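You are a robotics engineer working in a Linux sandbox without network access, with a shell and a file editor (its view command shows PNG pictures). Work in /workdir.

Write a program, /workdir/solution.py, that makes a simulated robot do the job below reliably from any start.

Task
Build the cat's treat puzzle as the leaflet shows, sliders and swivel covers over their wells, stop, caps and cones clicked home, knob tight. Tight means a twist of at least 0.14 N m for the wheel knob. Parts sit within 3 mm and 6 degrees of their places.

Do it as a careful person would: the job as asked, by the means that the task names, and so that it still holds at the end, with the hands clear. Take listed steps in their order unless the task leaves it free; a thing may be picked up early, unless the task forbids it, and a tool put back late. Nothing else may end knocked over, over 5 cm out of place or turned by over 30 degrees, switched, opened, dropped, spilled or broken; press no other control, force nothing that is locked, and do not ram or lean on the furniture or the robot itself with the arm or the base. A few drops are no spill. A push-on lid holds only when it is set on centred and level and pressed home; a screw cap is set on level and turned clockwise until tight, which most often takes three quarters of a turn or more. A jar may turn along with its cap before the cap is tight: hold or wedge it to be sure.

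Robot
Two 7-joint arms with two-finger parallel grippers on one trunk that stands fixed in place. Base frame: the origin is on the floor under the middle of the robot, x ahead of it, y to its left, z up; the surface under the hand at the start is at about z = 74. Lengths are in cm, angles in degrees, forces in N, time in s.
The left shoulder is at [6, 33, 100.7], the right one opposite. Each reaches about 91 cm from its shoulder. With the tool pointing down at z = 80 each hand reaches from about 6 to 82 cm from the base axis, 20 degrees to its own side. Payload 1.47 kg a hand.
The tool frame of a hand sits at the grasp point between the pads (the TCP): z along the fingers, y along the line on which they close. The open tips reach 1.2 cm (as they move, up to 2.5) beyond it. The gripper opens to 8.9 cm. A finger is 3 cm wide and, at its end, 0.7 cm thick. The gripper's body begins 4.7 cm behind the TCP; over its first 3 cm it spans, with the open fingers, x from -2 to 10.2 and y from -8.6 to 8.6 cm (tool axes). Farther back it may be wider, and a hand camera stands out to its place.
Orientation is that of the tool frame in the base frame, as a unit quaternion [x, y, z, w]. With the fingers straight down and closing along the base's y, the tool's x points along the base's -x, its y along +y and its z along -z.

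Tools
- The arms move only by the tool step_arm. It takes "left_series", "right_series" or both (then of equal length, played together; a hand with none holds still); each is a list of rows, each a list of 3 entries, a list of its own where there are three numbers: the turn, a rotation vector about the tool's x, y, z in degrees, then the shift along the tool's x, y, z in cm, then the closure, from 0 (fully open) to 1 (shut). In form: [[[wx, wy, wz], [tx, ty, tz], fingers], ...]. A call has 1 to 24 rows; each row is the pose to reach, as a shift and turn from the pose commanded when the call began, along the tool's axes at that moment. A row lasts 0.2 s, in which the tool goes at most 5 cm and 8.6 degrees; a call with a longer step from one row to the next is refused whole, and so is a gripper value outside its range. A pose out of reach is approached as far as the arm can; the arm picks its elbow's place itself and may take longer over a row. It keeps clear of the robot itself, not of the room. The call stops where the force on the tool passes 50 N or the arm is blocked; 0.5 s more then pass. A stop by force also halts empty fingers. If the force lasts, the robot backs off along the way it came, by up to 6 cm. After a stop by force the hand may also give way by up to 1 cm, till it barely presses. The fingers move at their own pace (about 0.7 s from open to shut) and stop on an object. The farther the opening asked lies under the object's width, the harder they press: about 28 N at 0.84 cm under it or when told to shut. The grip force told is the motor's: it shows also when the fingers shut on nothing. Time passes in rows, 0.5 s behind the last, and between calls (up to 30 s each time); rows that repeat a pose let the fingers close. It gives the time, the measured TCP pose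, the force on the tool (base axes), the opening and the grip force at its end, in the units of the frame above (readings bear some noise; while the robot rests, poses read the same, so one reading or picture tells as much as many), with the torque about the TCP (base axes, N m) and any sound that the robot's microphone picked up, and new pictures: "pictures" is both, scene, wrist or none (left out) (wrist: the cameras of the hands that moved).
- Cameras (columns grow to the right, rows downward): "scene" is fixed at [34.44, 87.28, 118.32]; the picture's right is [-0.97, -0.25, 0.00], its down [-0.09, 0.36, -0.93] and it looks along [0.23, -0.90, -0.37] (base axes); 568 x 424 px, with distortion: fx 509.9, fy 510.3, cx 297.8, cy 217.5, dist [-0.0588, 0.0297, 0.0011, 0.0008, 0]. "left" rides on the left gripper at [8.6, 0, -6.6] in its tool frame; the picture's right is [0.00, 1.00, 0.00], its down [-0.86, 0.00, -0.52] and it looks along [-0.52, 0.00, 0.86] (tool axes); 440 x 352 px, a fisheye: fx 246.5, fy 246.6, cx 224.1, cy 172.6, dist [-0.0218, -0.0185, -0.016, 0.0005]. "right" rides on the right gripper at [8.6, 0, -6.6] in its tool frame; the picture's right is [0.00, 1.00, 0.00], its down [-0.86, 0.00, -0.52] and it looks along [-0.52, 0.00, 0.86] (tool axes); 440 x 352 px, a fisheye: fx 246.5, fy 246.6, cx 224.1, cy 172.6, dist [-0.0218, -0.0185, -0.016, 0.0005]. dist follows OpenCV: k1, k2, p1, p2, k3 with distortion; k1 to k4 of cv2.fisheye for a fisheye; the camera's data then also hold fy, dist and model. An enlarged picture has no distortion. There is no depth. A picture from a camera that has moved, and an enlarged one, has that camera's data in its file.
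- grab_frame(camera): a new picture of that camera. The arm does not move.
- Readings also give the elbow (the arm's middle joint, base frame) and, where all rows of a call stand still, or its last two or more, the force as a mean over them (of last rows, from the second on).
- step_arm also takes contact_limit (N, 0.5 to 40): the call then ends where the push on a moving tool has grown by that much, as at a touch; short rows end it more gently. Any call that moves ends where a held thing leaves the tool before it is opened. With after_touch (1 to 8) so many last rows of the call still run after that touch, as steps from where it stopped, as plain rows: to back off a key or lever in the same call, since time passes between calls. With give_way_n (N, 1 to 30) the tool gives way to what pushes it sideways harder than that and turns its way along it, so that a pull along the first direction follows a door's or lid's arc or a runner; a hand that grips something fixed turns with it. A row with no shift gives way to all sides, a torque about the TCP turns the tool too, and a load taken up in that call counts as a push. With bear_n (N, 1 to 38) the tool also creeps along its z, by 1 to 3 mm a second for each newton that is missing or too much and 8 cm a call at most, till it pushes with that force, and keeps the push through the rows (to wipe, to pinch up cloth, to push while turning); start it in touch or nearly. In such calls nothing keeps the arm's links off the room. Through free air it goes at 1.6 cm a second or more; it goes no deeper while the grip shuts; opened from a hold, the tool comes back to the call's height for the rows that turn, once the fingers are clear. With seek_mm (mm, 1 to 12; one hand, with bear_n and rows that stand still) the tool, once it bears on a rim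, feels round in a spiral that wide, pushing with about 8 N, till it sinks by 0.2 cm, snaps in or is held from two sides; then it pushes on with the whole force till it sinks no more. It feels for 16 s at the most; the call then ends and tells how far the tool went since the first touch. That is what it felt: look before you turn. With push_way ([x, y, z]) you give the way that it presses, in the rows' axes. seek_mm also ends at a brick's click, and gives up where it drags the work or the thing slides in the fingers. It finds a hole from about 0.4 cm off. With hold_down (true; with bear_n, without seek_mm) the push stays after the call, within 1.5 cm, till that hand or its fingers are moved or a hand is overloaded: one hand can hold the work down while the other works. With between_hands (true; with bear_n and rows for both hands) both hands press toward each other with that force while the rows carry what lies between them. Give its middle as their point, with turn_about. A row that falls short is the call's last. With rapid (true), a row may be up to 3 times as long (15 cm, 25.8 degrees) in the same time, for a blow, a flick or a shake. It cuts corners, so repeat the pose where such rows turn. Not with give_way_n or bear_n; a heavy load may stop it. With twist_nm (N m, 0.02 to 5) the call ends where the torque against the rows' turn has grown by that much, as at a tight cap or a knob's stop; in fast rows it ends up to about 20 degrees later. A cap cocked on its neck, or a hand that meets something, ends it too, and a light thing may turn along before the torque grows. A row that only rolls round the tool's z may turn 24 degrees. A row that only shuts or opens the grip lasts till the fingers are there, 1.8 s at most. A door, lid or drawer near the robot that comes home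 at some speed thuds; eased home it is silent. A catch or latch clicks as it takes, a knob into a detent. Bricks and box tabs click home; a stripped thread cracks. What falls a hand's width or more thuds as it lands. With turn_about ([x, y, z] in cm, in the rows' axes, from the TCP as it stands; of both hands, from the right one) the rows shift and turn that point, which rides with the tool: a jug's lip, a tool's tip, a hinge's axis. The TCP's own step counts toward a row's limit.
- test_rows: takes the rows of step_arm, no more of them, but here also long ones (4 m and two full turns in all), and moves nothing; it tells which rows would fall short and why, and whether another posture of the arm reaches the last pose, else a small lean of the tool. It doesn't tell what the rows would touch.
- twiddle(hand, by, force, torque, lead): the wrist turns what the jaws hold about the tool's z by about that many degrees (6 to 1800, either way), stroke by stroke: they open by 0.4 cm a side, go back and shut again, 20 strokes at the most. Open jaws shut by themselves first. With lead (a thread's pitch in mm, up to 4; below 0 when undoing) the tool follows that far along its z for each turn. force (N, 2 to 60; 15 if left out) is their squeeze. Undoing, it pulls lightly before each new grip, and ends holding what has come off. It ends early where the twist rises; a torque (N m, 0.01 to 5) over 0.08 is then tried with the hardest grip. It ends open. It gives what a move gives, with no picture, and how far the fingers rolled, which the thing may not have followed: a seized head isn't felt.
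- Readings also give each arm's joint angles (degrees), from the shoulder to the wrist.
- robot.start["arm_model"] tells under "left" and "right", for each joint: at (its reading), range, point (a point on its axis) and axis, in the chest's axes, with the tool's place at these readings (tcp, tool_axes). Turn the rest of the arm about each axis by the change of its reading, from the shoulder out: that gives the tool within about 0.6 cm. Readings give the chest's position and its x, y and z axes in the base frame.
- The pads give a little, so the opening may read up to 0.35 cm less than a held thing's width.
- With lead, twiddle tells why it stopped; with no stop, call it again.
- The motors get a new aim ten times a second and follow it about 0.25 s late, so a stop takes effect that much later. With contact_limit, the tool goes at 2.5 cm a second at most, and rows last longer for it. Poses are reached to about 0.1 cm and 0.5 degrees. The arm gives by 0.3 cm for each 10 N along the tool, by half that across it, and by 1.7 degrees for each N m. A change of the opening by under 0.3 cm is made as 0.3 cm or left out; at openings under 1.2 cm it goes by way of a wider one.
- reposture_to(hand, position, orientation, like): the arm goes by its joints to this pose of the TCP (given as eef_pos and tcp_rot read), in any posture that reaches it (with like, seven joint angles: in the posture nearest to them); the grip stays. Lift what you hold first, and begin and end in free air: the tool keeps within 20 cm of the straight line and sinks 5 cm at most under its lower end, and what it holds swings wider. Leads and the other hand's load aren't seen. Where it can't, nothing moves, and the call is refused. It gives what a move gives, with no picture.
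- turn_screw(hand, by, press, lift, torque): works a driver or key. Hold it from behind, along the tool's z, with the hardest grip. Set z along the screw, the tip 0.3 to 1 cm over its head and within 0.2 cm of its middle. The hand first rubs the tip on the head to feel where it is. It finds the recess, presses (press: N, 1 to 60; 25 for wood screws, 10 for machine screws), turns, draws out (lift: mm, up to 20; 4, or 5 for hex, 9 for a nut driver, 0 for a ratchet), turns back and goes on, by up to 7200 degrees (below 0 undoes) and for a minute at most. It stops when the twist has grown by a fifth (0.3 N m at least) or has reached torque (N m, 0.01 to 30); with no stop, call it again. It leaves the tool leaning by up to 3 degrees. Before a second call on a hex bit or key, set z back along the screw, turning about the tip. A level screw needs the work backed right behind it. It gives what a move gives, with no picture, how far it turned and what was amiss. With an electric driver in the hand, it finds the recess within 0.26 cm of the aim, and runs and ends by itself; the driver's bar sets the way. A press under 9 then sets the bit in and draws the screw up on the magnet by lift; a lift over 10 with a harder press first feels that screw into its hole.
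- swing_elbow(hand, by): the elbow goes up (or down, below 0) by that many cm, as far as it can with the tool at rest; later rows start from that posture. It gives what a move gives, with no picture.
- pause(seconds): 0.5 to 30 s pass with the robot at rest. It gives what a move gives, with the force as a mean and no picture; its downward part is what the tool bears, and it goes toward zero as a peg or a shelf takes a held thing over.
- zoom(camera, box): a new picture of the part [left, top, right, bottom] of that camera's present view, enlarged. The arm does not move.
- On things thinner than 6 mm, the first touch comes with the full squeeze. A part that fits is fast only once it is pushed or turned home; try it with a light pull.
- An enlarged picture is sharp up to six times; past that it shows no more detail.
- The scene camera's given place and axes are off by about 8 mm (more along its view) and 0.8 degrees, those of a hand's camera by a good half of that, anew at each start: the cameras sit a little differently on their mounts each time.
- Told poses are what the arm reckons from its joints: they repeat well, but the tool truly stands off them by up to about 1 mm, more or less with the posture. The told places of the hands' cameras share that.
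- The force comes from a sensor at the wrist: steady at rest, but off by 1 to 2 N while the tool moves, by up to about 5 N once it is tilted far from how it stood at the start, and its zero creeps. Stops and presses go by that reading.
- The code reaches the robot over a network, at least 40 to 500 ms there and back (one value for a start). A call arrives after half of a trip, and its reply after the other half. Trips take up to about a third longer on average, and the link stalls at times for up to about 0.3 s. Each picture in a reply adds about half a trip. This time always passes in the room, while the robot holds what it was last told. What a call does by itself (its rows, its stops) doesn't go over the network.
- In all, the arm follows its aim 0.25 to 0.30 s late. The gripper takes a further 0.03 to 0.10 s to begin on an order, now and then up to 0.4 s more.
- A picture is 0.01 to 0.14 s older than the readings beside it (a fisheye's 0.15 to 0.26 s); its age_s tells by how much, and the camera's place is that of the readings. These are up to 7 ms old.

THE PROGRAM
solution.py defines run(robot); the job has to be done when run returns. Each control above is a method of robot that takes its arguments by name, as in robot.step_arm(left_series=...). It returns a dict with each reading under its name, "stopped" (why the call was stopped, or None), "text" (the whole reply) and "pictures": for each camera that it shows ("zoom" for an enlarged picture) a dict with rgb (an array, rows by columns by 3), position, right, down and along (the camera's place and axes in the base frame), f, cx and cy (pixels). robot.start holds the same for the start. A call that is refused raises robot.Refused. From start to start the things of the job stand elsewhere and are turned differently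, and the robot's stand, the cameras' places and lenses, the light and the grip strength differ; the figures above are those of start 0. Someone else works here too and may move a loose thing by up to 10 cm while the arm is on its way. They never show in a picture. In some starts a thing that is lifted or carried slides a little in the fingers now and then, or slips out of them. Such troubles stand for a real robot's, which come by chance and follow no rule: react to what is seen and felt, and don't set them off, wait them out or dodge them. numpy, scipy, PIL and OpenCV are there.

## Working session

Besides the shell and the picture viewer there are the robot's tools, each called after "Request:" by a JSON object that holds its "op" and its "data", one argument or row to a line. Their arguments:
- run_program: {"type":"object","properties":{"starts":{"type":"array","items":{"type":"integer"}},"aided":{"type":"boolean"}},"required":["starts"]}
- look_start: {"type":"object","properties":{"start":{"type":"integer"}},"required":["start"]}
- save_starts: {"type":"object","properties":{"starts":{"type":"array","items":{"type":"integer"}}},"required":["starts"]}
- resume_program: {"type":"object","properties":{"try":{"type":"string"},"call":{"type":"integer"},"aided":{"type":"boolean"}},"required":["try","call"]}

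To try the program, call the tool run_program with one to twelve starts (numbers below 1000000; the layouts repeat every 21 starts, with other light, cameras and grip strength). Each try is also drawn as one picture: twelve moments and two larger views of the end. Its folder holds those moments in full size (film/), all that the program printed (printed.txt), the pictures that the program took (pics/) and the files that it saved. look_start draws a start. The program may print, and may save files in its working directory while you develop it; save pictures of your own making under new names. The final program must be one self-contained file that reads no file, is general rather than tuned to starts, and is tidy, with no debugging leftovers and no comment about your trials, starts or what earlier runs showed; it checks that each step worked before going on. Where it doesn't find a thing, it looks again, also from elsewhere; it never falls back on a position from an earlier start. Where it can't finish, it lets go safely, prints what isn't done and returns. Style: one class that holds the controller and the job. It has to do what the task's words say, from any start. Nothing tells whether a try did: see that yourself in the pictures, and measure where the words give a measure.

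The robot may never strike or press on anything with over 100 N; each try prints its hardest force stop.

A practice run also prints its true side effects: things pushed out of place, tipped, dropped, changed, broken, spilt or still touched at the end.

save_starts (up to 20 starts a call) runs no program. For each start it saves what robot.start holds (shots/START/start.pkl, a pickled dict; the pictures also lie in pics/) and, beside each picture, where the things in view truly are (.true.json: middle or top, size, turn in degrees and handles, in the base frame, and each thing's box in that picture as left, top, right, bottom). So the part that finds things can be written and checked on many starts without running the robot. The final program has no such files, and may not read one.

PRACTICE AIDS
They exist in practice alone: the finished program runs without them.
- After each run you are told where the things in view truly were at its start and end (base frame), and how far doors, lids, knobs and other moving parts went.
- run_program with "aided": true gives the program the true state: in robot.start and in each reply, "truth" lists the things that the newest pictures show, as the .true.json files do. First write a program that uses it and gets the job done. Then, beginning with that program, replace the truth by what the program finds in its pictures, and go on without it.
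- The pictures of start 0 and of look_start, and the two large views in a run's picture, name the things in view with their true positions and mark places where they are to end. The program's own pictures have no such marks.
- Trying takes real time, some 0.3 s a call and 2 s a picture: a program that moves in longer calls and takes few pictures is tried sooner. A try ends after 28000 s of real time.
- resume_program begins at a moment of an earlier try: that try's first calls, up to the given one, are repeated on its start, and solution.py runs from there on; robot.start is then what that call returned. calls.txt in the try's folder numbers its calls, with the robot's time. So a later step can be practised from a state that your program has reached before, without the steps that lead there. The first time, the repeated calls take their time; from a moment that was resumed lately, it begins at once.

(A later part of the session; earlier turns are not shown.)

```bash
cd /workdir && mkdir -p dev && cat > dev/base.py <<'EOF'
import numpy as np, cv2, pickle
from scipy.spatial.transform import Rotation as Rot

def down(yaw, tilt=0):
    R0=np.diag([-1.,1,-1])
    return Rot.from_euler('z',yaw,degrees=True).as_matrix()@R0@Rot.from_euler('y',tilt,degrees=True).as_matrix()

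class B:
    def __init__(s,robot):
        s.r=robot; s.last=robot.start; s.g={'left':0.,'right':0.}; s.n=0
    def pose(s,h):
        return np.array(s.last[h+'_eef_pos'],float),Rot.from_quat(s.last[h+'_tcp_rot']).as_matrix()
    def move(s,h,p=None,R=None,g=None,step=4.5,hold=0,**kw):
        p0,R0=s.pose(h)
        p=p0 if p is None else np.array(p,float); R=R0 if R is None else R
        if g is not None: s.g[h]=g
        t=R0.T@(p-p0); w=Rot.from_matrix(R0.T@R).as_rotvec(degrees=True)
        n=max(1,int(np.ceil(max(np.linalg.norm(t)/step,np.linalg.norm(w)/8))))
        if n+hold>24:
            f=20/n
            s.move(h,p0+(p-p0)*f,R0@Rot.from_rotvec(w*f,degrees=True).as_matrix(),step=step)
            return s.move(h,p,R,step=step,hold=hold,**kw)
        rows=[[list(w*k/n),list(t*k/n),s.g[h]] for k in range(1,n+1)]
        rows+=[rows[-1]]*hold
        s.last=s.r.step_arm(**{h+'_series':rows},**kw)
        return s.last
    def save(s,name,pic):
        cv2.imwrite(name+'.png',pic['rgb'][...,::-1]); pickle.dump(pic,open(name+'.pkl','wb'))
    def grab(s,cam,name):
        r=s.r.grab_frame(camera=cam); s.save(name,r['pictures'][cam]); return r
    def zoom(s,cam,box,name):
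        r=s.r.zoom(camera=cam,box=box); s.save(name,r['pictures']['zoom']); return r
EOF
cat dev/base.py > solution.py; cat >> solution.py <<'EOF'
def run(robot):
    b=B(robot)
    print(robot.start.keys())
    print(robot.start.get('truth'))
    r=b.zoom('scene',[50,80,260,290],'leaf_scene'); print(r['text']); print(r.get('truth'))
    print({k:(v if k!='rgb' else v.shape) for k,v in r['pictures']['zoom'].items()})
    r=b.move('right',[45,-40,100]); print(r['text'])
    r=b.move('left',[78,3,100],down(0,-25)); print(r['text'])
    b.grab('left','leaf_l')
    r=b.zoom('left',[60,0,380,256],'leaf_lz')
    print({k:(v if k!='rgb' else v.shape) for k,v in r['pictures']['zoom'].items()})
    r=b.move('left',[78,3,100],down(0,25)); print(r['text'])
    b.grab('left','leaf_l2')
    r=b.zoom('left',[60,0,380,256],'leaf_lz2')
    r=b.move('left',[52,0,100],down(0,0)); print(r['text'])
    r=b.grab('left','board'); print(r.get('truth'))
    r=b.zoom('left',[60,0,380,256],'board_z')
EOF
```

```text
(no output)
```

Request:
{"op": "run_program", "data": {
  "starts": [0],
  "aided": true
}}

```text
start 0: the program ran to its end; ended at 10 s after 11 calls; force stops 0; side effects: none; picture: runs/003_start0/film.png
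truly, at the start (base frame, cm): puzzle board middle [46.0, -0.3, 77.0], turned 7.0 degrees; red slider middle [44.6, 27.1, 75.3], turned 121.0 degrees; yellow slider middle [68.1, 13.8, 75.3], turned 50.0 degrees; green slider middle [59.8, 25.3, 75.3], turned 105.0 degrees; blue slider middle [71.7, 0.0, 75.3], turned -160.0 degrees; swivel cover middle [38.7, 16.6, 75.2], turned -90.0 degrees; swivel cover middle [68.9, 38.6, 75.2], turned 172.0 degrees; swivel cover middle [74.9, 19.2, 75.2], turned -4.0 degrees; treat hat middle [70.5, -32.7, 75.4], turned -1.0 degrees; treat hat middle [43.5, -20.1, 75.4], turned 62.0 degrees; treat wheel middle [49.3, -30.9, 75.3], turned -91.0 degrees; track stop middle [67.3, -13.0, 75.3], turned -87.0 degrees; pin cap middle [67.4, 30.8, 74.8], turned -109.0 degrees; pin cap middle [83.2, 28.8, 74.8], turned -100.0 degrees; pin cap middle [73.6, 31.3, 74.8], turned 25.0 degrees; paw cone middle [30.7, -29.5, 75.1], turned 46.0 degrees
truly, at the end (base frame, cm): puzzle board middle [46.0, -0.3, 77.0], turned 7.0 degrees; red slider middle [44.6, 27.1, 75.3], turned 121.0 degrees; yellow slider middle [68.1, 13.8, 75.3], turned 50.0 degrees; green slider middle [59.8, 25.3, 75.3], turned 105.0 degrees; blue slider middle [71.7, 0.0, 75.3], turned -160.0 degrees; swivel cover middle [38.7, 16.6, 75.2], turned -90.0 degrees; swivel cover middle [68.9, 38.6, 75.2], turned 172.0 degrees; swivel cover middle [74.9, 19.2, 75.2], turned -4.0 degrees; treat hat middle [70.5, -32.7, 75.4], turned -1.0 degrees; treat hat middle [43.5, -20.1, 75.4], turned 62.0 degrees; treat wheel middle [49.3, -30.9, 75.3], turned -91.0 degrees; track stop middle [67.3, -13.0, 75.3], turned -87.0 degrees; pin cap middle [67.4, 30.8, 74.8], turned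 -109.0 degrees; pin cap middle [83.2, 28.8, 74.8], turned -100.0 degrees; pin cap middle [73.6, 31.3, 74.8], turned 25.0 degrees; paw cone middle [30.7, -29.5, 75.1], turned 46.0 degrees
ght_contact_force: [-0.1, -0.1, 0.4]
right_torque: [0.02, -0.01, 0.0]
right_finger_gap: 8.88
right_finger_force: 0.1
right_joint angles: [-104.2, 51.4, 117.1, 123.7, -44.1, 87.1, -152.1]
right_elbow: [5.31, -54.9, 120.9]
left joints allow a turn about the tool's z of: [40.0, -320.0]
chest position: [0.02, 0.0, 100.7]
chest axes: [[1.0, 0.0, 0.0], [0.0, 1.0, 0.0], [0.0, 0.0, 1.0]]
[{'name': 'puzzle board', 'centre': [46.0, -0.3, 77.0], 'size': [30.0, 21.0, 6.0], 'yaw': 7.0, 'tilt': 0, 'foot_top_z': [74.0, 80.0]}, {'name': 'red slider', 'centre': [44.6, 27.1, 75.3], 'size': [4.0, 4.4, 2.6], 'yaw': 121.0, 'tilt': 0, 'foot_top_z': [74.0, 76.6]}, {'name': 'yellow slider', 'centre': [68.1, 13.8, 75.3], 'size': [4.0, 4.4, 2.6], 'yaw': 50.0, 'tilt': 0, 'foot_top_z': [74.0, 76.6]}, {'name': 'green slider', 'centre': [59.8, 25.3, 75.3], 'size': [4.0, 4.4, 2.6], 'yaw': 105.0, 'tilt': 0, 'foot_top_z': [74.0, 76.6]}, {'name': 'blue slider', 'centre': [71.7, 0.0, 75.3], 'size': [4.0, 4.4, 2.6], 'yaw': -160.0, 'tilt': 0, 'foot_top_z': [74.0, 76.6]}, {'name': 'swivel cover', 'centre': [38.7, 16.6, 75.2], 'size': [3.8, 7.1, 2.4], 'yaw': -90.0, 'tilt': 0, 'foot_top_z': [74.0, 76.4]}, {'name': 'swivel cover', 'centre': [68.9, 38.6, 75.2], 'size': [3.8, 7.1, 2.4], 'yaw': 172.0, 'tilt': 0, 'foot_top_z': [74.0, 76.4]}, {'name': 'swivel cover', 'centre': [74.9, 19.2, 75.2], 'size': [3.8, 7.1, 2.4], 'yaw': -4.0, 'tilt': 0, 'foot_top_z': [74.0, 76.4]}, {'name': 'treat hat', 'centre': [70.5, -32.7, 75.4], 'size': [4.2, 4.2, 2.8], 'yaw': -1.0, 'tilt': 0, 'foot_top_z': [74.0, 76.8]}, {'name': 'treat hat', 'centre':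 [43.5, -20.1, 75.4], 'size': [4.2, 4.2, 2.8], 'yaw': 62.0, 'tilt': 0, 'foot_top_z': [74.0, 76.8]}, {'name': 'treat wheel', 'centre': [49.3, -30.9, 75.3], 'size': [8.2, 8.2, 2.6], 'yaw': -91.0, 'tilt': 0, 'foot_top_z': [74.0, 76.5]}, {'name': 'track stop', 'centre': [67.3, -13.0, 75.3], 'size': [4.3, 4.4, 2.6], 'yaw': -87.0, 'tilt': 0, 'foot_top_z': [74.0, 76.6]}, {'name': 'pin cap', 'centre': [67.4, 30.8, 74.8], 'size': [2.0, 2.0, 1.6], 'yaw': -109.0, 'tilt': 0, 'foot_top_z': [74.0, 75.6]}, {'name': 'pin cap', 'centre': [83.2, 28.8, 74.8], 'size': [2.0, 2.0, 1.6], 'yaw': -100.0, 'tilt': 0, 'foot_top_z': [74.0, 75.6]}, {'name': 'pin cap', 'centre': [73.6, 31.3, 74.8], 'size': [2.0, 2.0, 1.6], 'yaw': 25.0, 'tilt': 0, 'foot_top_z': [74.0, 75.6]}, {'name': 'paw cone', 'centre': [30.7, -29.5, 75.1], 'size': [2.2, 2.2, 3.9], 'yaw': 46.0, 'tilt': 90, 'foot_top_z': [74.0, 76.2]}]
```

```bash
cd /workdir && ls -R runs/003_start0 . | head -80; cat runs/003_start0/calls.txt; head -c 6000 runs/003_start0/printed.txt | cut -c1-400
```

```text
.:
dev
pics
runs
shots
solution.py
start0
v

./dev:
base.py

./pics:

./runs:
003_start0

./runs/003_start0:
board.pkl
board.png
board_z.pkl
board_z.png
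calls.txt
film
film.png
leaf_l.pkl
leaf_l.png
leaf_l2.pkl
leaf_l2.png
leaf_lz.pkl
leaf_lz.png
leaf_lz2.pkl
leaf_lz2.png
leaf_scene.pkl
leaf_scene.png
pics
printed.txt
solution.py

./runs/003_start0/film:
00_0s.png
01_0s.png
02_0s.png
03_6s.png
04_6s.png
05_6s.png
06_6s.png
07_6s.png
08_6s.png
09_10s.png
10_10s.png
11_10s.png

./runs/003_start0/pics:
000_left.json
000_left.png
000_right.json
000_right.png
000_scene.json
000_scene.png
001_zoom.json
001_zoom.png
005_left.json
005_left.png
006_zoom.json
006_zoom.png
008_left.json
008_left.png
009_zoom.json
009_zoom.png
011_left.json
011_left.png
012_zoom.json
012_zoom.png

./shots:
0
1
10
11
1 0.1 s zoom
2 1.8 s step_arm
3 5.9 s step_arm
4 6.0 s grab_frame
5 6.2 s zoom
6 7.2 s step_arm
7 7.3 s grab_frame
8 7.5 s zoom
9 9.7 s step_arm
10 9.8 s grab_frame
11 10.0 s zoom
dict_keys(['stopped', 'text', 'time_s', 'left_eef_pos', 'left_tcp_rot', 'left_contact_force', 'left_torque', 'left_finger_gap', 'left_finger_force', 'left_joint angles', 'left_elbow', 'right_eef_pos', 'right_tcp_rot', 'right_contact_force', 'right_torque', 'right_finger_gap', 'right_finger_force', 'right_joint angles', 'right_elbow', 'chest position', 'chest axes', 'truth', 'pictures', 'arm_model'
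[{'name': 'puzzle board', 'centre': [46.0, -0.3, 77.0], 'size': [30.0, 21.0, 6.0], 'yaw': 7.0, 'tilt': 0, 'foot_top_z': [74.0, 80.0]}, {'name': 'red slider', 'centre': [44.6, 27.1, 75.3], 'size': [4.0, 4.4, 2.6], 'yaw': 121.0, 'tilt': 0, 'foot_top_z': [74.0, 76.6]}, {'name': 'yellow slider', 'centre': [68.1, 13.8, 75.3], 'size': [4.0, 4.4, 2.6], 'yaw': 50.0, 'tilt': 0, 'foot_top_z': [74.0, 76.6]},
1.98 times; it has an f, cx and cy of its own
[{'name': 'puzzle board', 'centre': [46.0, -0.3, 77.0], 'size': [30.0, 21.0, 6.0], 'yaw': 7.0, 'tilt': 0, 'foot_top_z': [74.0, 80.0]}, {'name': 'red slider', 'centre': [44.6, 27.1, 75.3], 'size': [4.0, 4.4, 2.6], 'yaw': 121.0, 'tilt': 0, 'foot_top_z': [74.0, 76.6]}, {'name': 'yellow slider', 'centre': [68.1, 13.8, 75.3], 'size': [4.0, 4.4, 2.6], 'yaw': 50.0, 'tilt': 0, 'foot_top_z': [74.0, 76.6]},
{'position': array([ 34.44,  87.28, 118.32]), 'right': array([-0.9682, -0.2503,  0.    ]), 'down': array([-0.0932,  0.3607, -0.928 ]), 'along': array([ 0.2323, -0.8985, -0.3725]), 'f': 1007.1, 'cx': 570.4, 'cy': 276.4, 'age_s': 0.064, 'rgb': (421, 568, 3)}
time_s: 1.8
left_eef_pos: [48.84, 21.61, 99.35]
left_tcp_rot: [0.0, 1.0, 0.0, 0.0]
left_contact_force: [-0.2, -0.1, 0.0]
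left_torque: [0.01, -0.02, 0.0]
left_finger_gap: 8.88
left_finger_force: 0.1
left_joint angles: [102.3, -32.7, -73.3, 117.3, -32.3, 75.6, -139.3]
left_elbow: [14.0, 46.1, 126.2]
right_eef_pos: [44.97, -39.92, 100.0]
right_tcp_rot: [-0.001, 1.0, 0.001, 0.002]
right_contact_force: [0.1, 0.1, 0.2]
right_torque: [0.0, 0.02, 0.0]
right_finger_gap: 8.88
right_finger_force: 0.1
right_joint angles: [-104.4, 51.5, 117.2, 123.9, -44.2, 86.9, -152.1]
right_elbow: [5.2, -54.9, 120.81]
right joints allow a turn about the tool's z of: [360.0, -40.0]
chest position: [0.02, 0.01, 100.7]
chest axes: [[1.0, -0.0001, 0.0], [0.0001, 1.0, -0.0001], [0.0, 0.0001, 1.0]]
time_s: 5.9
left_eef_pos: [77.93, 2.95, 99.95]
left_tcp_rot: [-0.001, 0.976, -0.001, 0.216]
left_contact_force: [0.1, 0.0, 0.0]
left_torque: [-0.02, 0.04, -0.01]
left_finger_gap: 8.88
left_finger_force: 0.0
left_joint angles: [20.5, 54.8, 13.6, 38.3, -23.9, 66.1, -147.9]
left_elbow:
```

View /workdir/runs/003_start0/film.png

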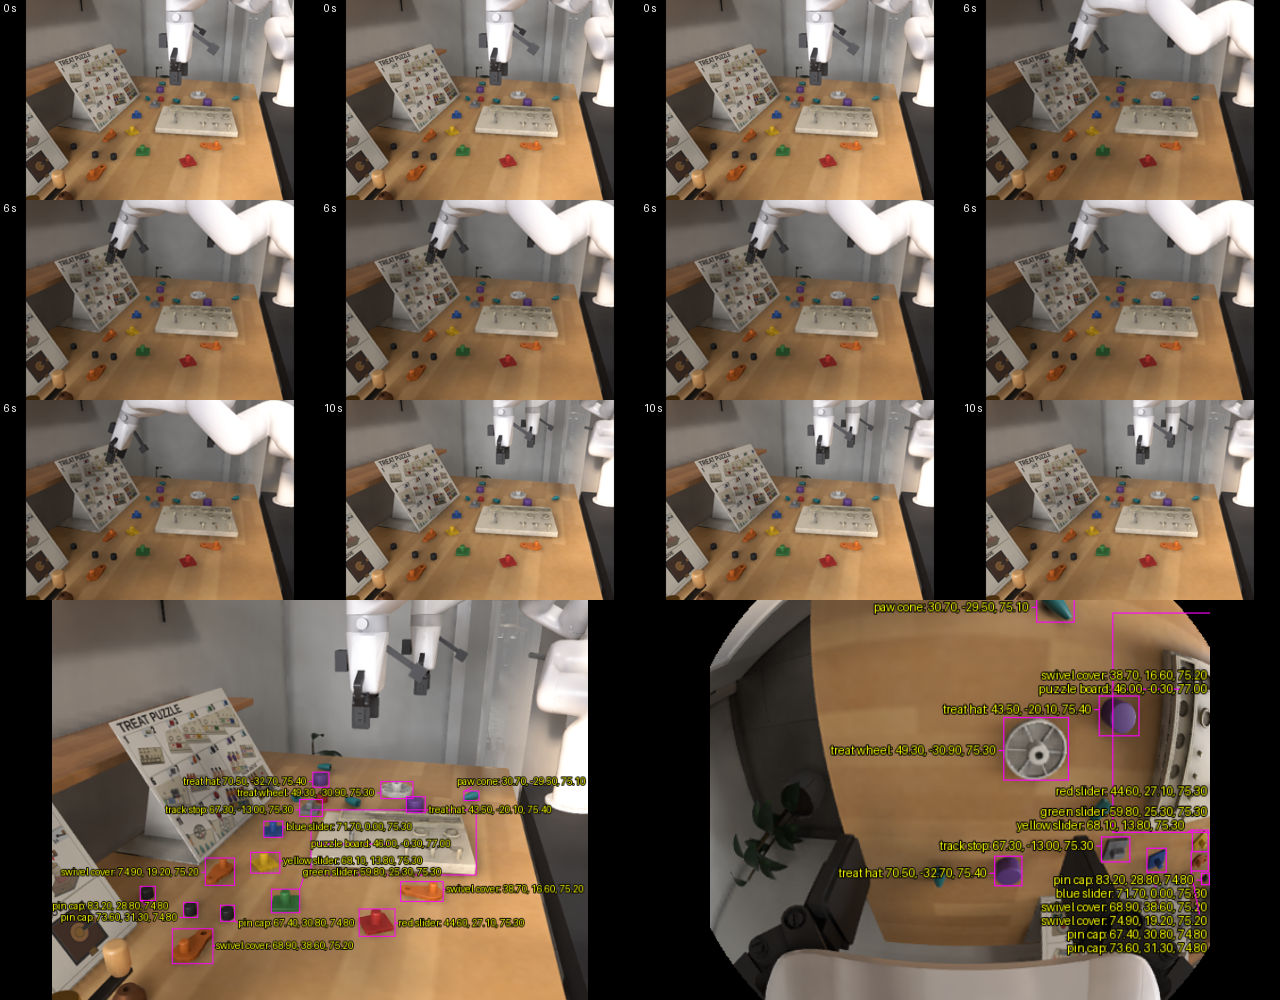

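```bash
cd /workdir && cat > dev/mont.py <<'EOF'
import sys,cv2,numpy as np
# mont.py out cols scale [rot] files...
out,cols,sc=sys.argv[1],int(sys.argv[2]),float(sys.argv[3]); fs=sys.argv[4:]
rot=False
if fs[0]=='rot': rot=True; fs=fs[1:]
ims=[cv2.imread(f) for f in fs]
if rot: ims=[i[::-1,::-1].copy() for i in ims]
ims=[cv2.resize(i,None,fx=sc,fy=sc,interpolation=cv2.INTER_CUBIC if sc>1 else cv2.INTER_AREA) for i in ims]
H=max(i.shape[0] for i in ims);W=max(i.shape[1] for i in ims)
rows=(len(ims)+cols-1)//cols
M=np.zeros((rows*H,cols*W,3),np.uint8)
for k,(i,f) in enumerate(zip(ims,fs)):
    cv2.putText(i,f.split('/')[-1][:-4],(3,14),0,0.45,(0,0,255),1)
    M[k//cols*H:k//cols*H+i.shape[0],k%cols*W:k%cols*W+i.shape[1]]=i
cv2.imwrite(out,M)
EOF
R=runs/003_start0; python3 dev/mont.py v/a.png 2 1.6 rot $R/leaf_l.png $R/leaf_lz.png $R/board.png $R/board_z.png;  python3 dev/mont.py v/b.png 1 2 $R/leaf_scene.png; grep -E "eef|rot" $R/printed.txt
```

```text
dict_keys(['stopped', 'text', 'time_s', 'left_eef_pos', 'left_tcp_rot', 'left_contact_force', 'left_torque', 'left_finger_gap', 'left_finger_force', 'left_joint angles', 'left_elbow', 'right_eef_pos', 'right_tcp_rot', 'right_contact_force', 'right_torque', 'right_finger_gap', 'right_finger_force', 'right_joint angles', 'right_elbow', 'chest position', 'chest axes', 'truth', 'pictures', 'arm_model'])
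left_eef_pos: [48.84, 21.61, 99.35]
left_tcp_rot: [0.0, 1.0, 0.0, 0.0]
right_eef_pos: [44.97, -39.92, 100.0]
right_tcp_rot: [-0.001, 1.0, 0.001, 0.002]
left_eef_pos: [77.93, 2.95, 99.95]
left_tcp_rot: [-0.001, 0.976, -0.001, 0.216]
right_eef_pos: [44.97, -39.99, 100.0]
right_tcp_rot: [0.0, 1.0, 0.0, 0.0]
left_eef_pos: [77.97, 3.0, 99.92]
left_tcp_rot: [0.002, 0.979, 0.0, 0.202]
right_eef_pos: [44.98, -39.98, 100.0]
right_tcp_rot: [0.0, 1.0, 0.0, 0.0]
left_eef_pos: [51.88, -0.08, 100.1]
left_tcp_rot: [-0.002, 1.0, 0.0, 0.0]
right_eef_pos: [44.98, -39.97, 100.0]
right_tcp_rot: [0.0, 1.0, 0.0, 0.0]
```

View /workdir/v/a.png

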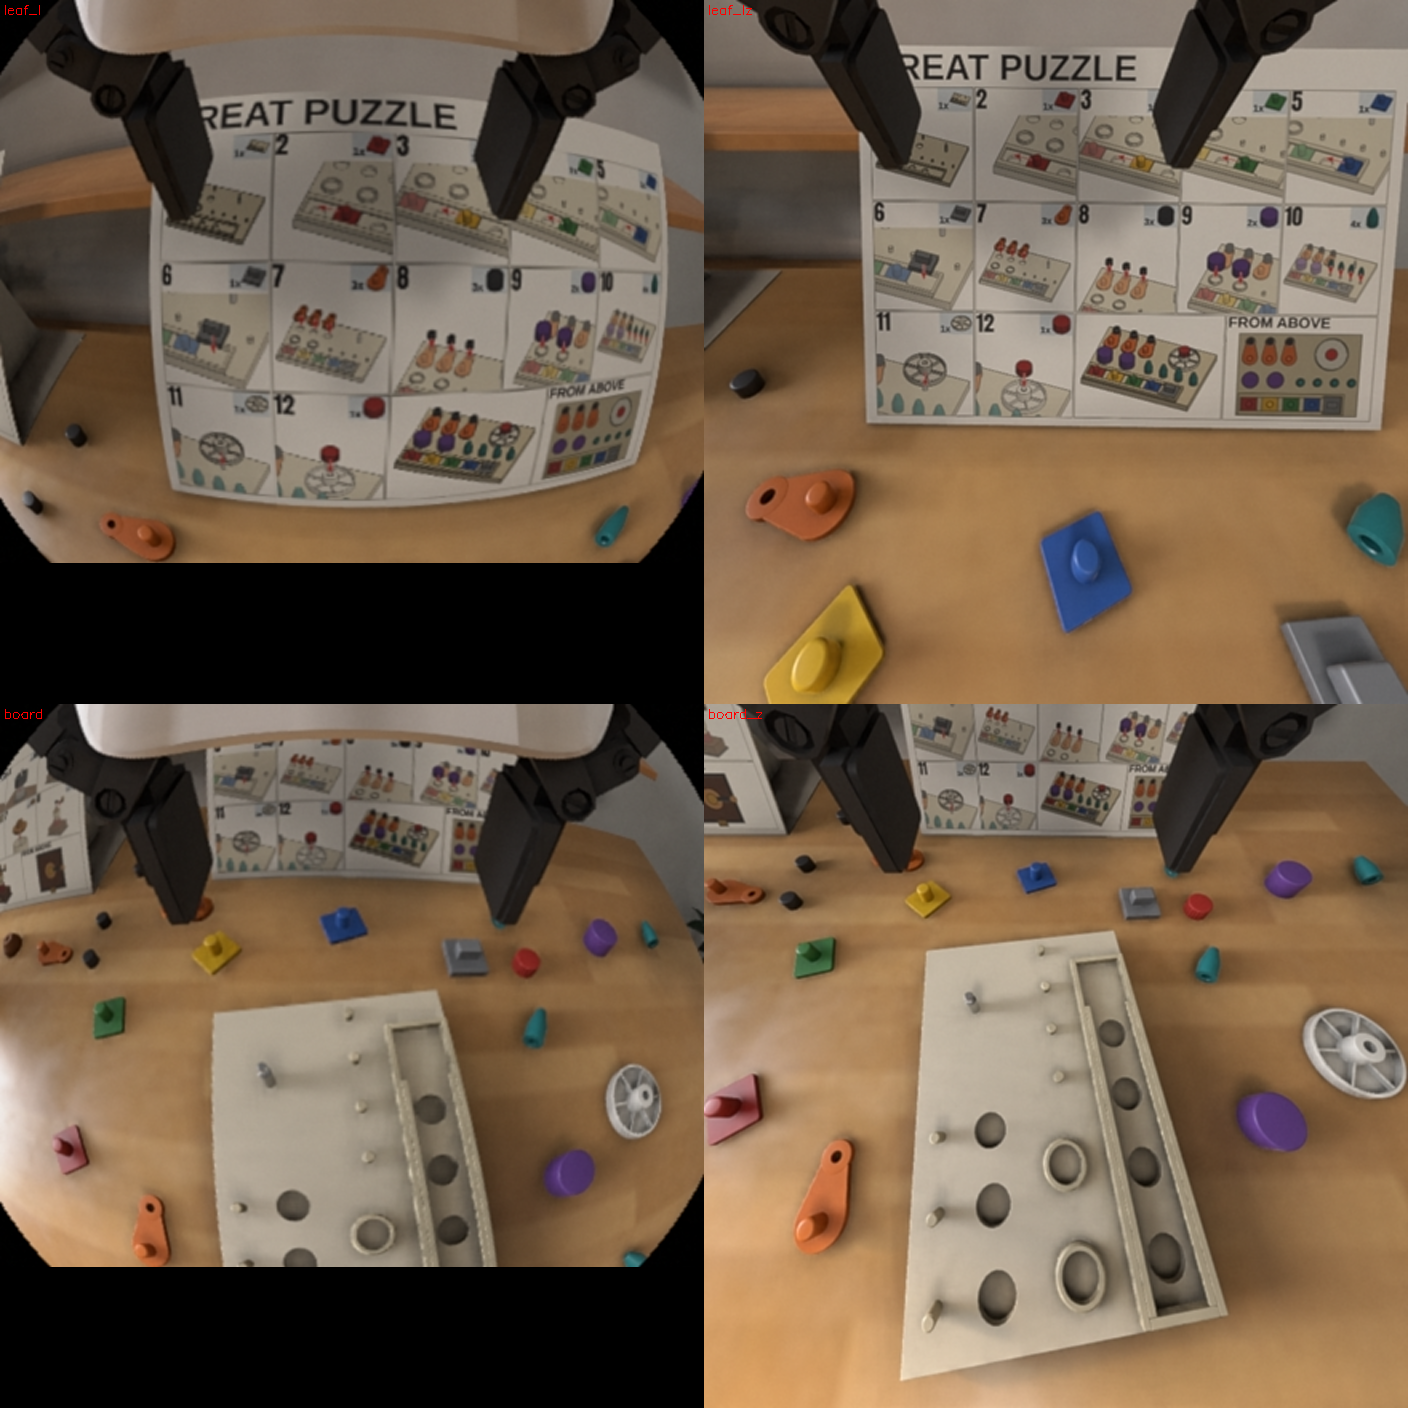

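View /workdir/v/b.png

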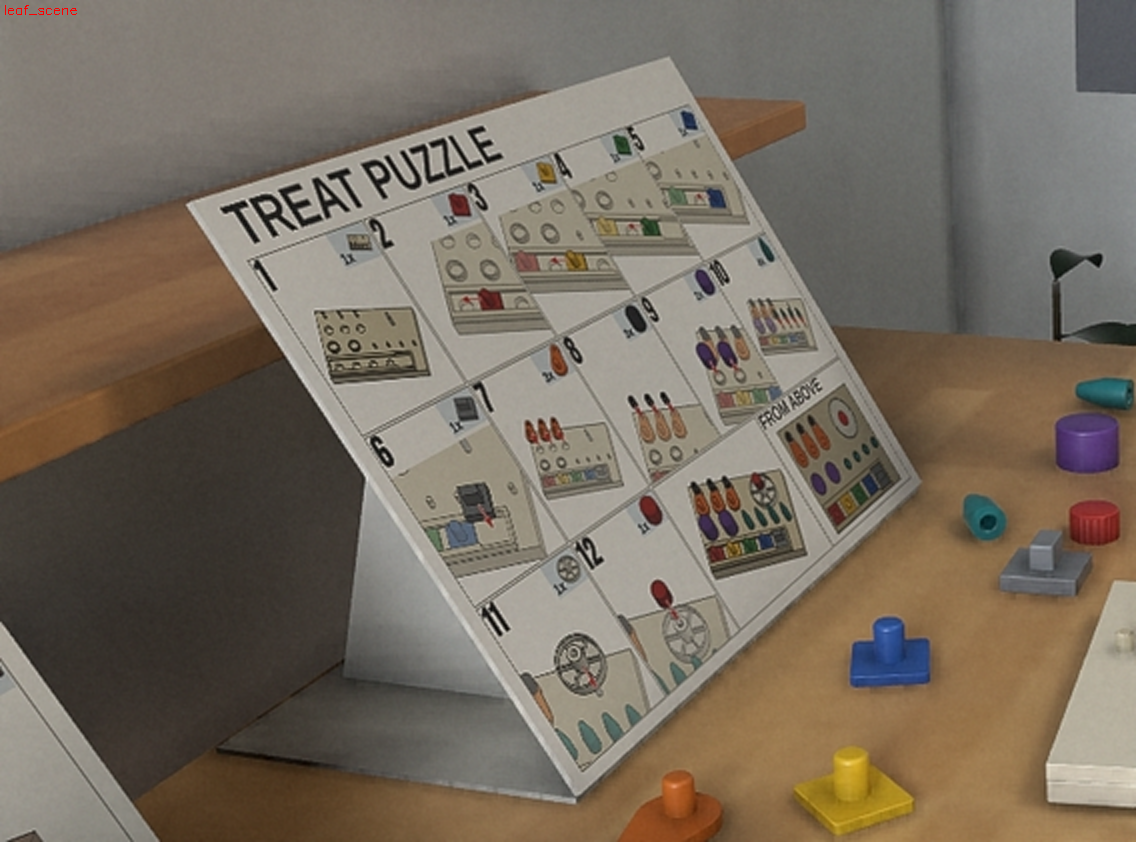

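```bash
cd /workdir && cat >> dev/base.py <<'EOF'
def proj(pic,P):
    P=np.atleast_2d(P)-pic['position']
    X=np.stack([P@pic['right'],P@pic['down'],P@pic['along']],-1)
    if pic.get('model')=='fisheye':
        r=np.hypot(X[:,0],X[:,1]); th=np.arctan2(r,X[:,2]); k=pic['dist']
        d=th*(1+k[0]*th**2+k[1]*th**4+k[2]*th**6+k[3]*th**8)/np.maximum(r,1e-9)
        return np.stack([pic['cx']+pic['f']*d*X[:,0],pic['cy']+pic['fy']*d*X[:,1]],-1)
    return np.stack([pic['cx']+pic['f']*X[:,0]/X[:,2],pic['cy']+pic['f']*X[:,1]/X[:,2]],-1)
def campic(b,h):
    p,R=b.pose(h); q=dict(b.r.start['pictures'][h])
    q.update(position=p+R@[8.6,0,-6.6],right=R@[0,1,0],down=R@[-.855,0,-.519],along=R@[-.519,0,.855]); return q
def zoom_at(b,h,P,rad,name):
    q=campic(b,h); uv=proj(q,P)[0]; d=np.linalg.norm(P-q['position']); r=246*rad/d
    box=[max(0,uv[0]-r*1.25),max(0,uv[1]-r),min(440,uv[0]+r*1.25),min(352,uv[1]+r)]
    r=b.r.zoom(camera=h,box=[int(round(v)) for v in box]); pic=r['pictures']['zoom']; pic['tcp']=b.pose(h); pic['box']=box; b.save(name,pic); return r
def look(b,h,P,yaw,tilt,dist,off=0):
    R=down(yaw,tilt); al=R@Rot.from_euler('y',off,degrees=True).apply([-.519,0,.855])
    cam=np.array(P)-al*dist
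    r=b.move(h,cam-R@[8.6,0,-6.6],R,hold=2)
    if r['stopped']: print('STOP',r['stopped'])
EOF
cat dev/base.py > solution.py; cat >> solution.py <<'EOF'
def run(robot):
    b=B(robot)
    b.move('right',[45,-45,100])
    b.move('left',[76,3,100],down(0,-28),hold=2)
    for n,box in enumerate([[215,165,350,273],[90,165,225,273],[215,100,350,208],[90,100,225,208],[215,35,350,143],[90,35,225,143]]):
        b.zoom('left',box,f'leaf{n}')
    C=np.array([46,-.3,76.])
    k=0
    for yaw,tilt,d in [(0,15,32),(-45,0,30),(-90,15,30),(-135,0,30),(30,0,30),(-90,-15,30)]:
        look(b,'left',C,yaw,tilt,d)
        r=b.grab('left',f'bf{k}')
        zoom_at(b,'left',C,15,f'bz{k}'); k+=1
    R7=Rot.from_euler('z',7,degrees=True).as_matrix()
    k=0
    for P,yaw,tilt,d,rad in [([10,-7,0],0,0,20,4),([10,-7,0],-90,-20,20,4),([-12,-7,0],0,0,20,4),([-12,-7,0],-90,-20,20,4),([9,5,2],-90,-30,22,3.5),([-7,8,1],-90,-30,22,3),([-7,-1,0],-90,-30,22,3),([7,-1,0],-90,-30,22,3)]:
        P=C+R7@P
        look(b,'left',P,yaw,tilt,d)
        zoom_at(b,'left',P,rad,f'bd{k}'); k+=1
    b.move('left',[45,25,100],down(-90))
    for nm,P,rad in [('red',[44.6,27.1,75],3.5),('cover',[38.7,16.6,75],4.5),('cap',[67.4,30.8,74.8],2)]:
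        for j,(yaw,tilt) in enumerate([(0,25),(-60,-35)]):
            look(b,'left',np.array(P),yaw,tilt,22 if j==0 else 26)
            zoom_at(b,'left',np.array(P),rad,f'{nm}{j}')
    b.move('left',[40,35,100],down(0))
    for nm,P,rad in [('stop',[67.3,-13,75],3.5),('wheel',[49.3,-30.9,75],4.8),('hat',[43.5,-20.1,75.4],3),('knob',[66.8,-19,75],2.7),('cone',[30.7,-29.5,75.1],2.7)]:
        for j,(yaw,tilt) in enumerate([(0,25),(60,-35)] if nm!='cone' else [(0,25),(46,-20),(136,-20)]):
            look(b,'right',np.array(P),yaw,tilt,22 if j==0 else 26)
            zoom_at(b,'right',np.array(P),rad,f'{nm}{j}')
EOF
python3 -c "
import json
for i in range(21):
    print(json.load(open(f'shots/{i}/pics/000_scene.true.json'))['things'][0]['foot_top_z'],end=' ')"
```

```text
[74.0, 80.0] [74.0, 80.0] [74.0, 80.0] [74.0, 80.0] [74.0, 80.0] [74.0, 80.0] [74.0, 80.0] [74.0, 80.0] [74.0, 80.0] [74.0, 80.0] [74.0, 80.0] [74.0, 80.0] [74.0, 80.0] [74.0, 80.0] [74.0, 80.0] [74.0, 80.0] [74.0, 80.0] [74.0, 80.0] [74.0, 80.0] [74.0, 80.0] [74.0, 80.0] 
```

Request:
{"op": "run_program", "data": {
  "starts": [0]
}}

```text
start 0: the program ran to its end; ended at 90 s after 78 calls; force stops 0; side effects: none; picture: runs/004_start0/film.png
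truly, at the start (base frame, cm): puzzle board middle [46.0, -0.3, 77.0], turned 7.0 degrees; red slider middle [44.6, 27.1, 75.3], turned 121.0 degrees; yellow slider middle [68.1, 13.8, 75.3], turned 50.0 degrees; green slider middle [59.8, 25.3, 75.3], turned 105.0 degrees; blue slider middle [71.7, 0.0, 75.3], turned -160.0 degrees; swivel cover middle [38.7, 16.6, 75.2], turned -90.0 degrees; swivel cover middle [68.9, 38.6, 75.2], turned 172.0 degrees; swivel cover middle [74.9, 19.2, 75.2], turned -4.0 degrees; treat hat middle [70.5, -32.7, 75.4], turned -1.0 degrees; treat hat middle [43.5, -20.1, 75.4], turned 62.0 degrees; treat wheel middle [49.3, -30.9, 75.3], turned -91.0 degrees; track stop middle [67.3, -13.0, 75.3], turned -87.0 degrees; pin cap middle [67.4, 30.8, 74.8], turned -109.0 degrees; pin cap middle [83.2, 28.8, 74.8], turned -100.0 degrees; pin cap middle [73.6, 31.3, 74.8], turned 25.0 degrees; paw cone middle [30.7, -29.5, 75.1], turned 46.0 degrees
truly, at the end (base frame, cm): puzzle board middle [46.0, -0.3, 77.0], turned 7.0 degrees; red slider middle [44.6, 27.1, 75.3], turned 121.0 degrees; yellow slider middle [68.1, 13.8, 75.3], turned 50.0 degrees; green slider middle [59.8, 25.3, 75.3], turned 105.0 degrees; blue slider middle [71.7, 0.0, 75.3], turned -160.0 degrees; swivel cover middle [38.7, 16.6, 75.2], turned -90.0 degrees; swivel cover middle [68.9, 38.6, 75.2], turned 172.0 degrees; swivel cover middle [74.9, 19.2, 75.2], turned -4.0 degrees; treat hat middle [70.5, -32.7, 75.4], turned -1.0 degrees; treat hat middle [43.5, -20.1, 75.4], turned 62.0 degrees; treat wheel middle [49.3, -30.9, 75.3], turned -91.0 degrees; track stop middle [67.3, -13.0, 75.3], turned -87.0 degrees; pin cap middle [67.4, 30.8, 74.8], turned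 -109.0 degrees; pin cap middle [83.2, 28.8, 74.8], turned -100.0 degrees; pin cap middle [73.6, 31.3, 74.8], turned 25.0 degrees; paw cone middle [30.7, -29.5, 75.1], turned 46.0 degrees
```

```bash
cd /workdir && R=runs/004_start0; python3 dev/mont.py v/a.png 3 1.2 rot $R/leaf?.png; python3 dev/mont.py v/b.png 4 1.0 rot $R/bd?.png; python3 dev/mont.py v/c.png 5 0.85 rot $R/{red,cover,cap,stop,wheel,hat,knob,cone}?.png; cat $R/printed.txt
```

```text
(no output)
```

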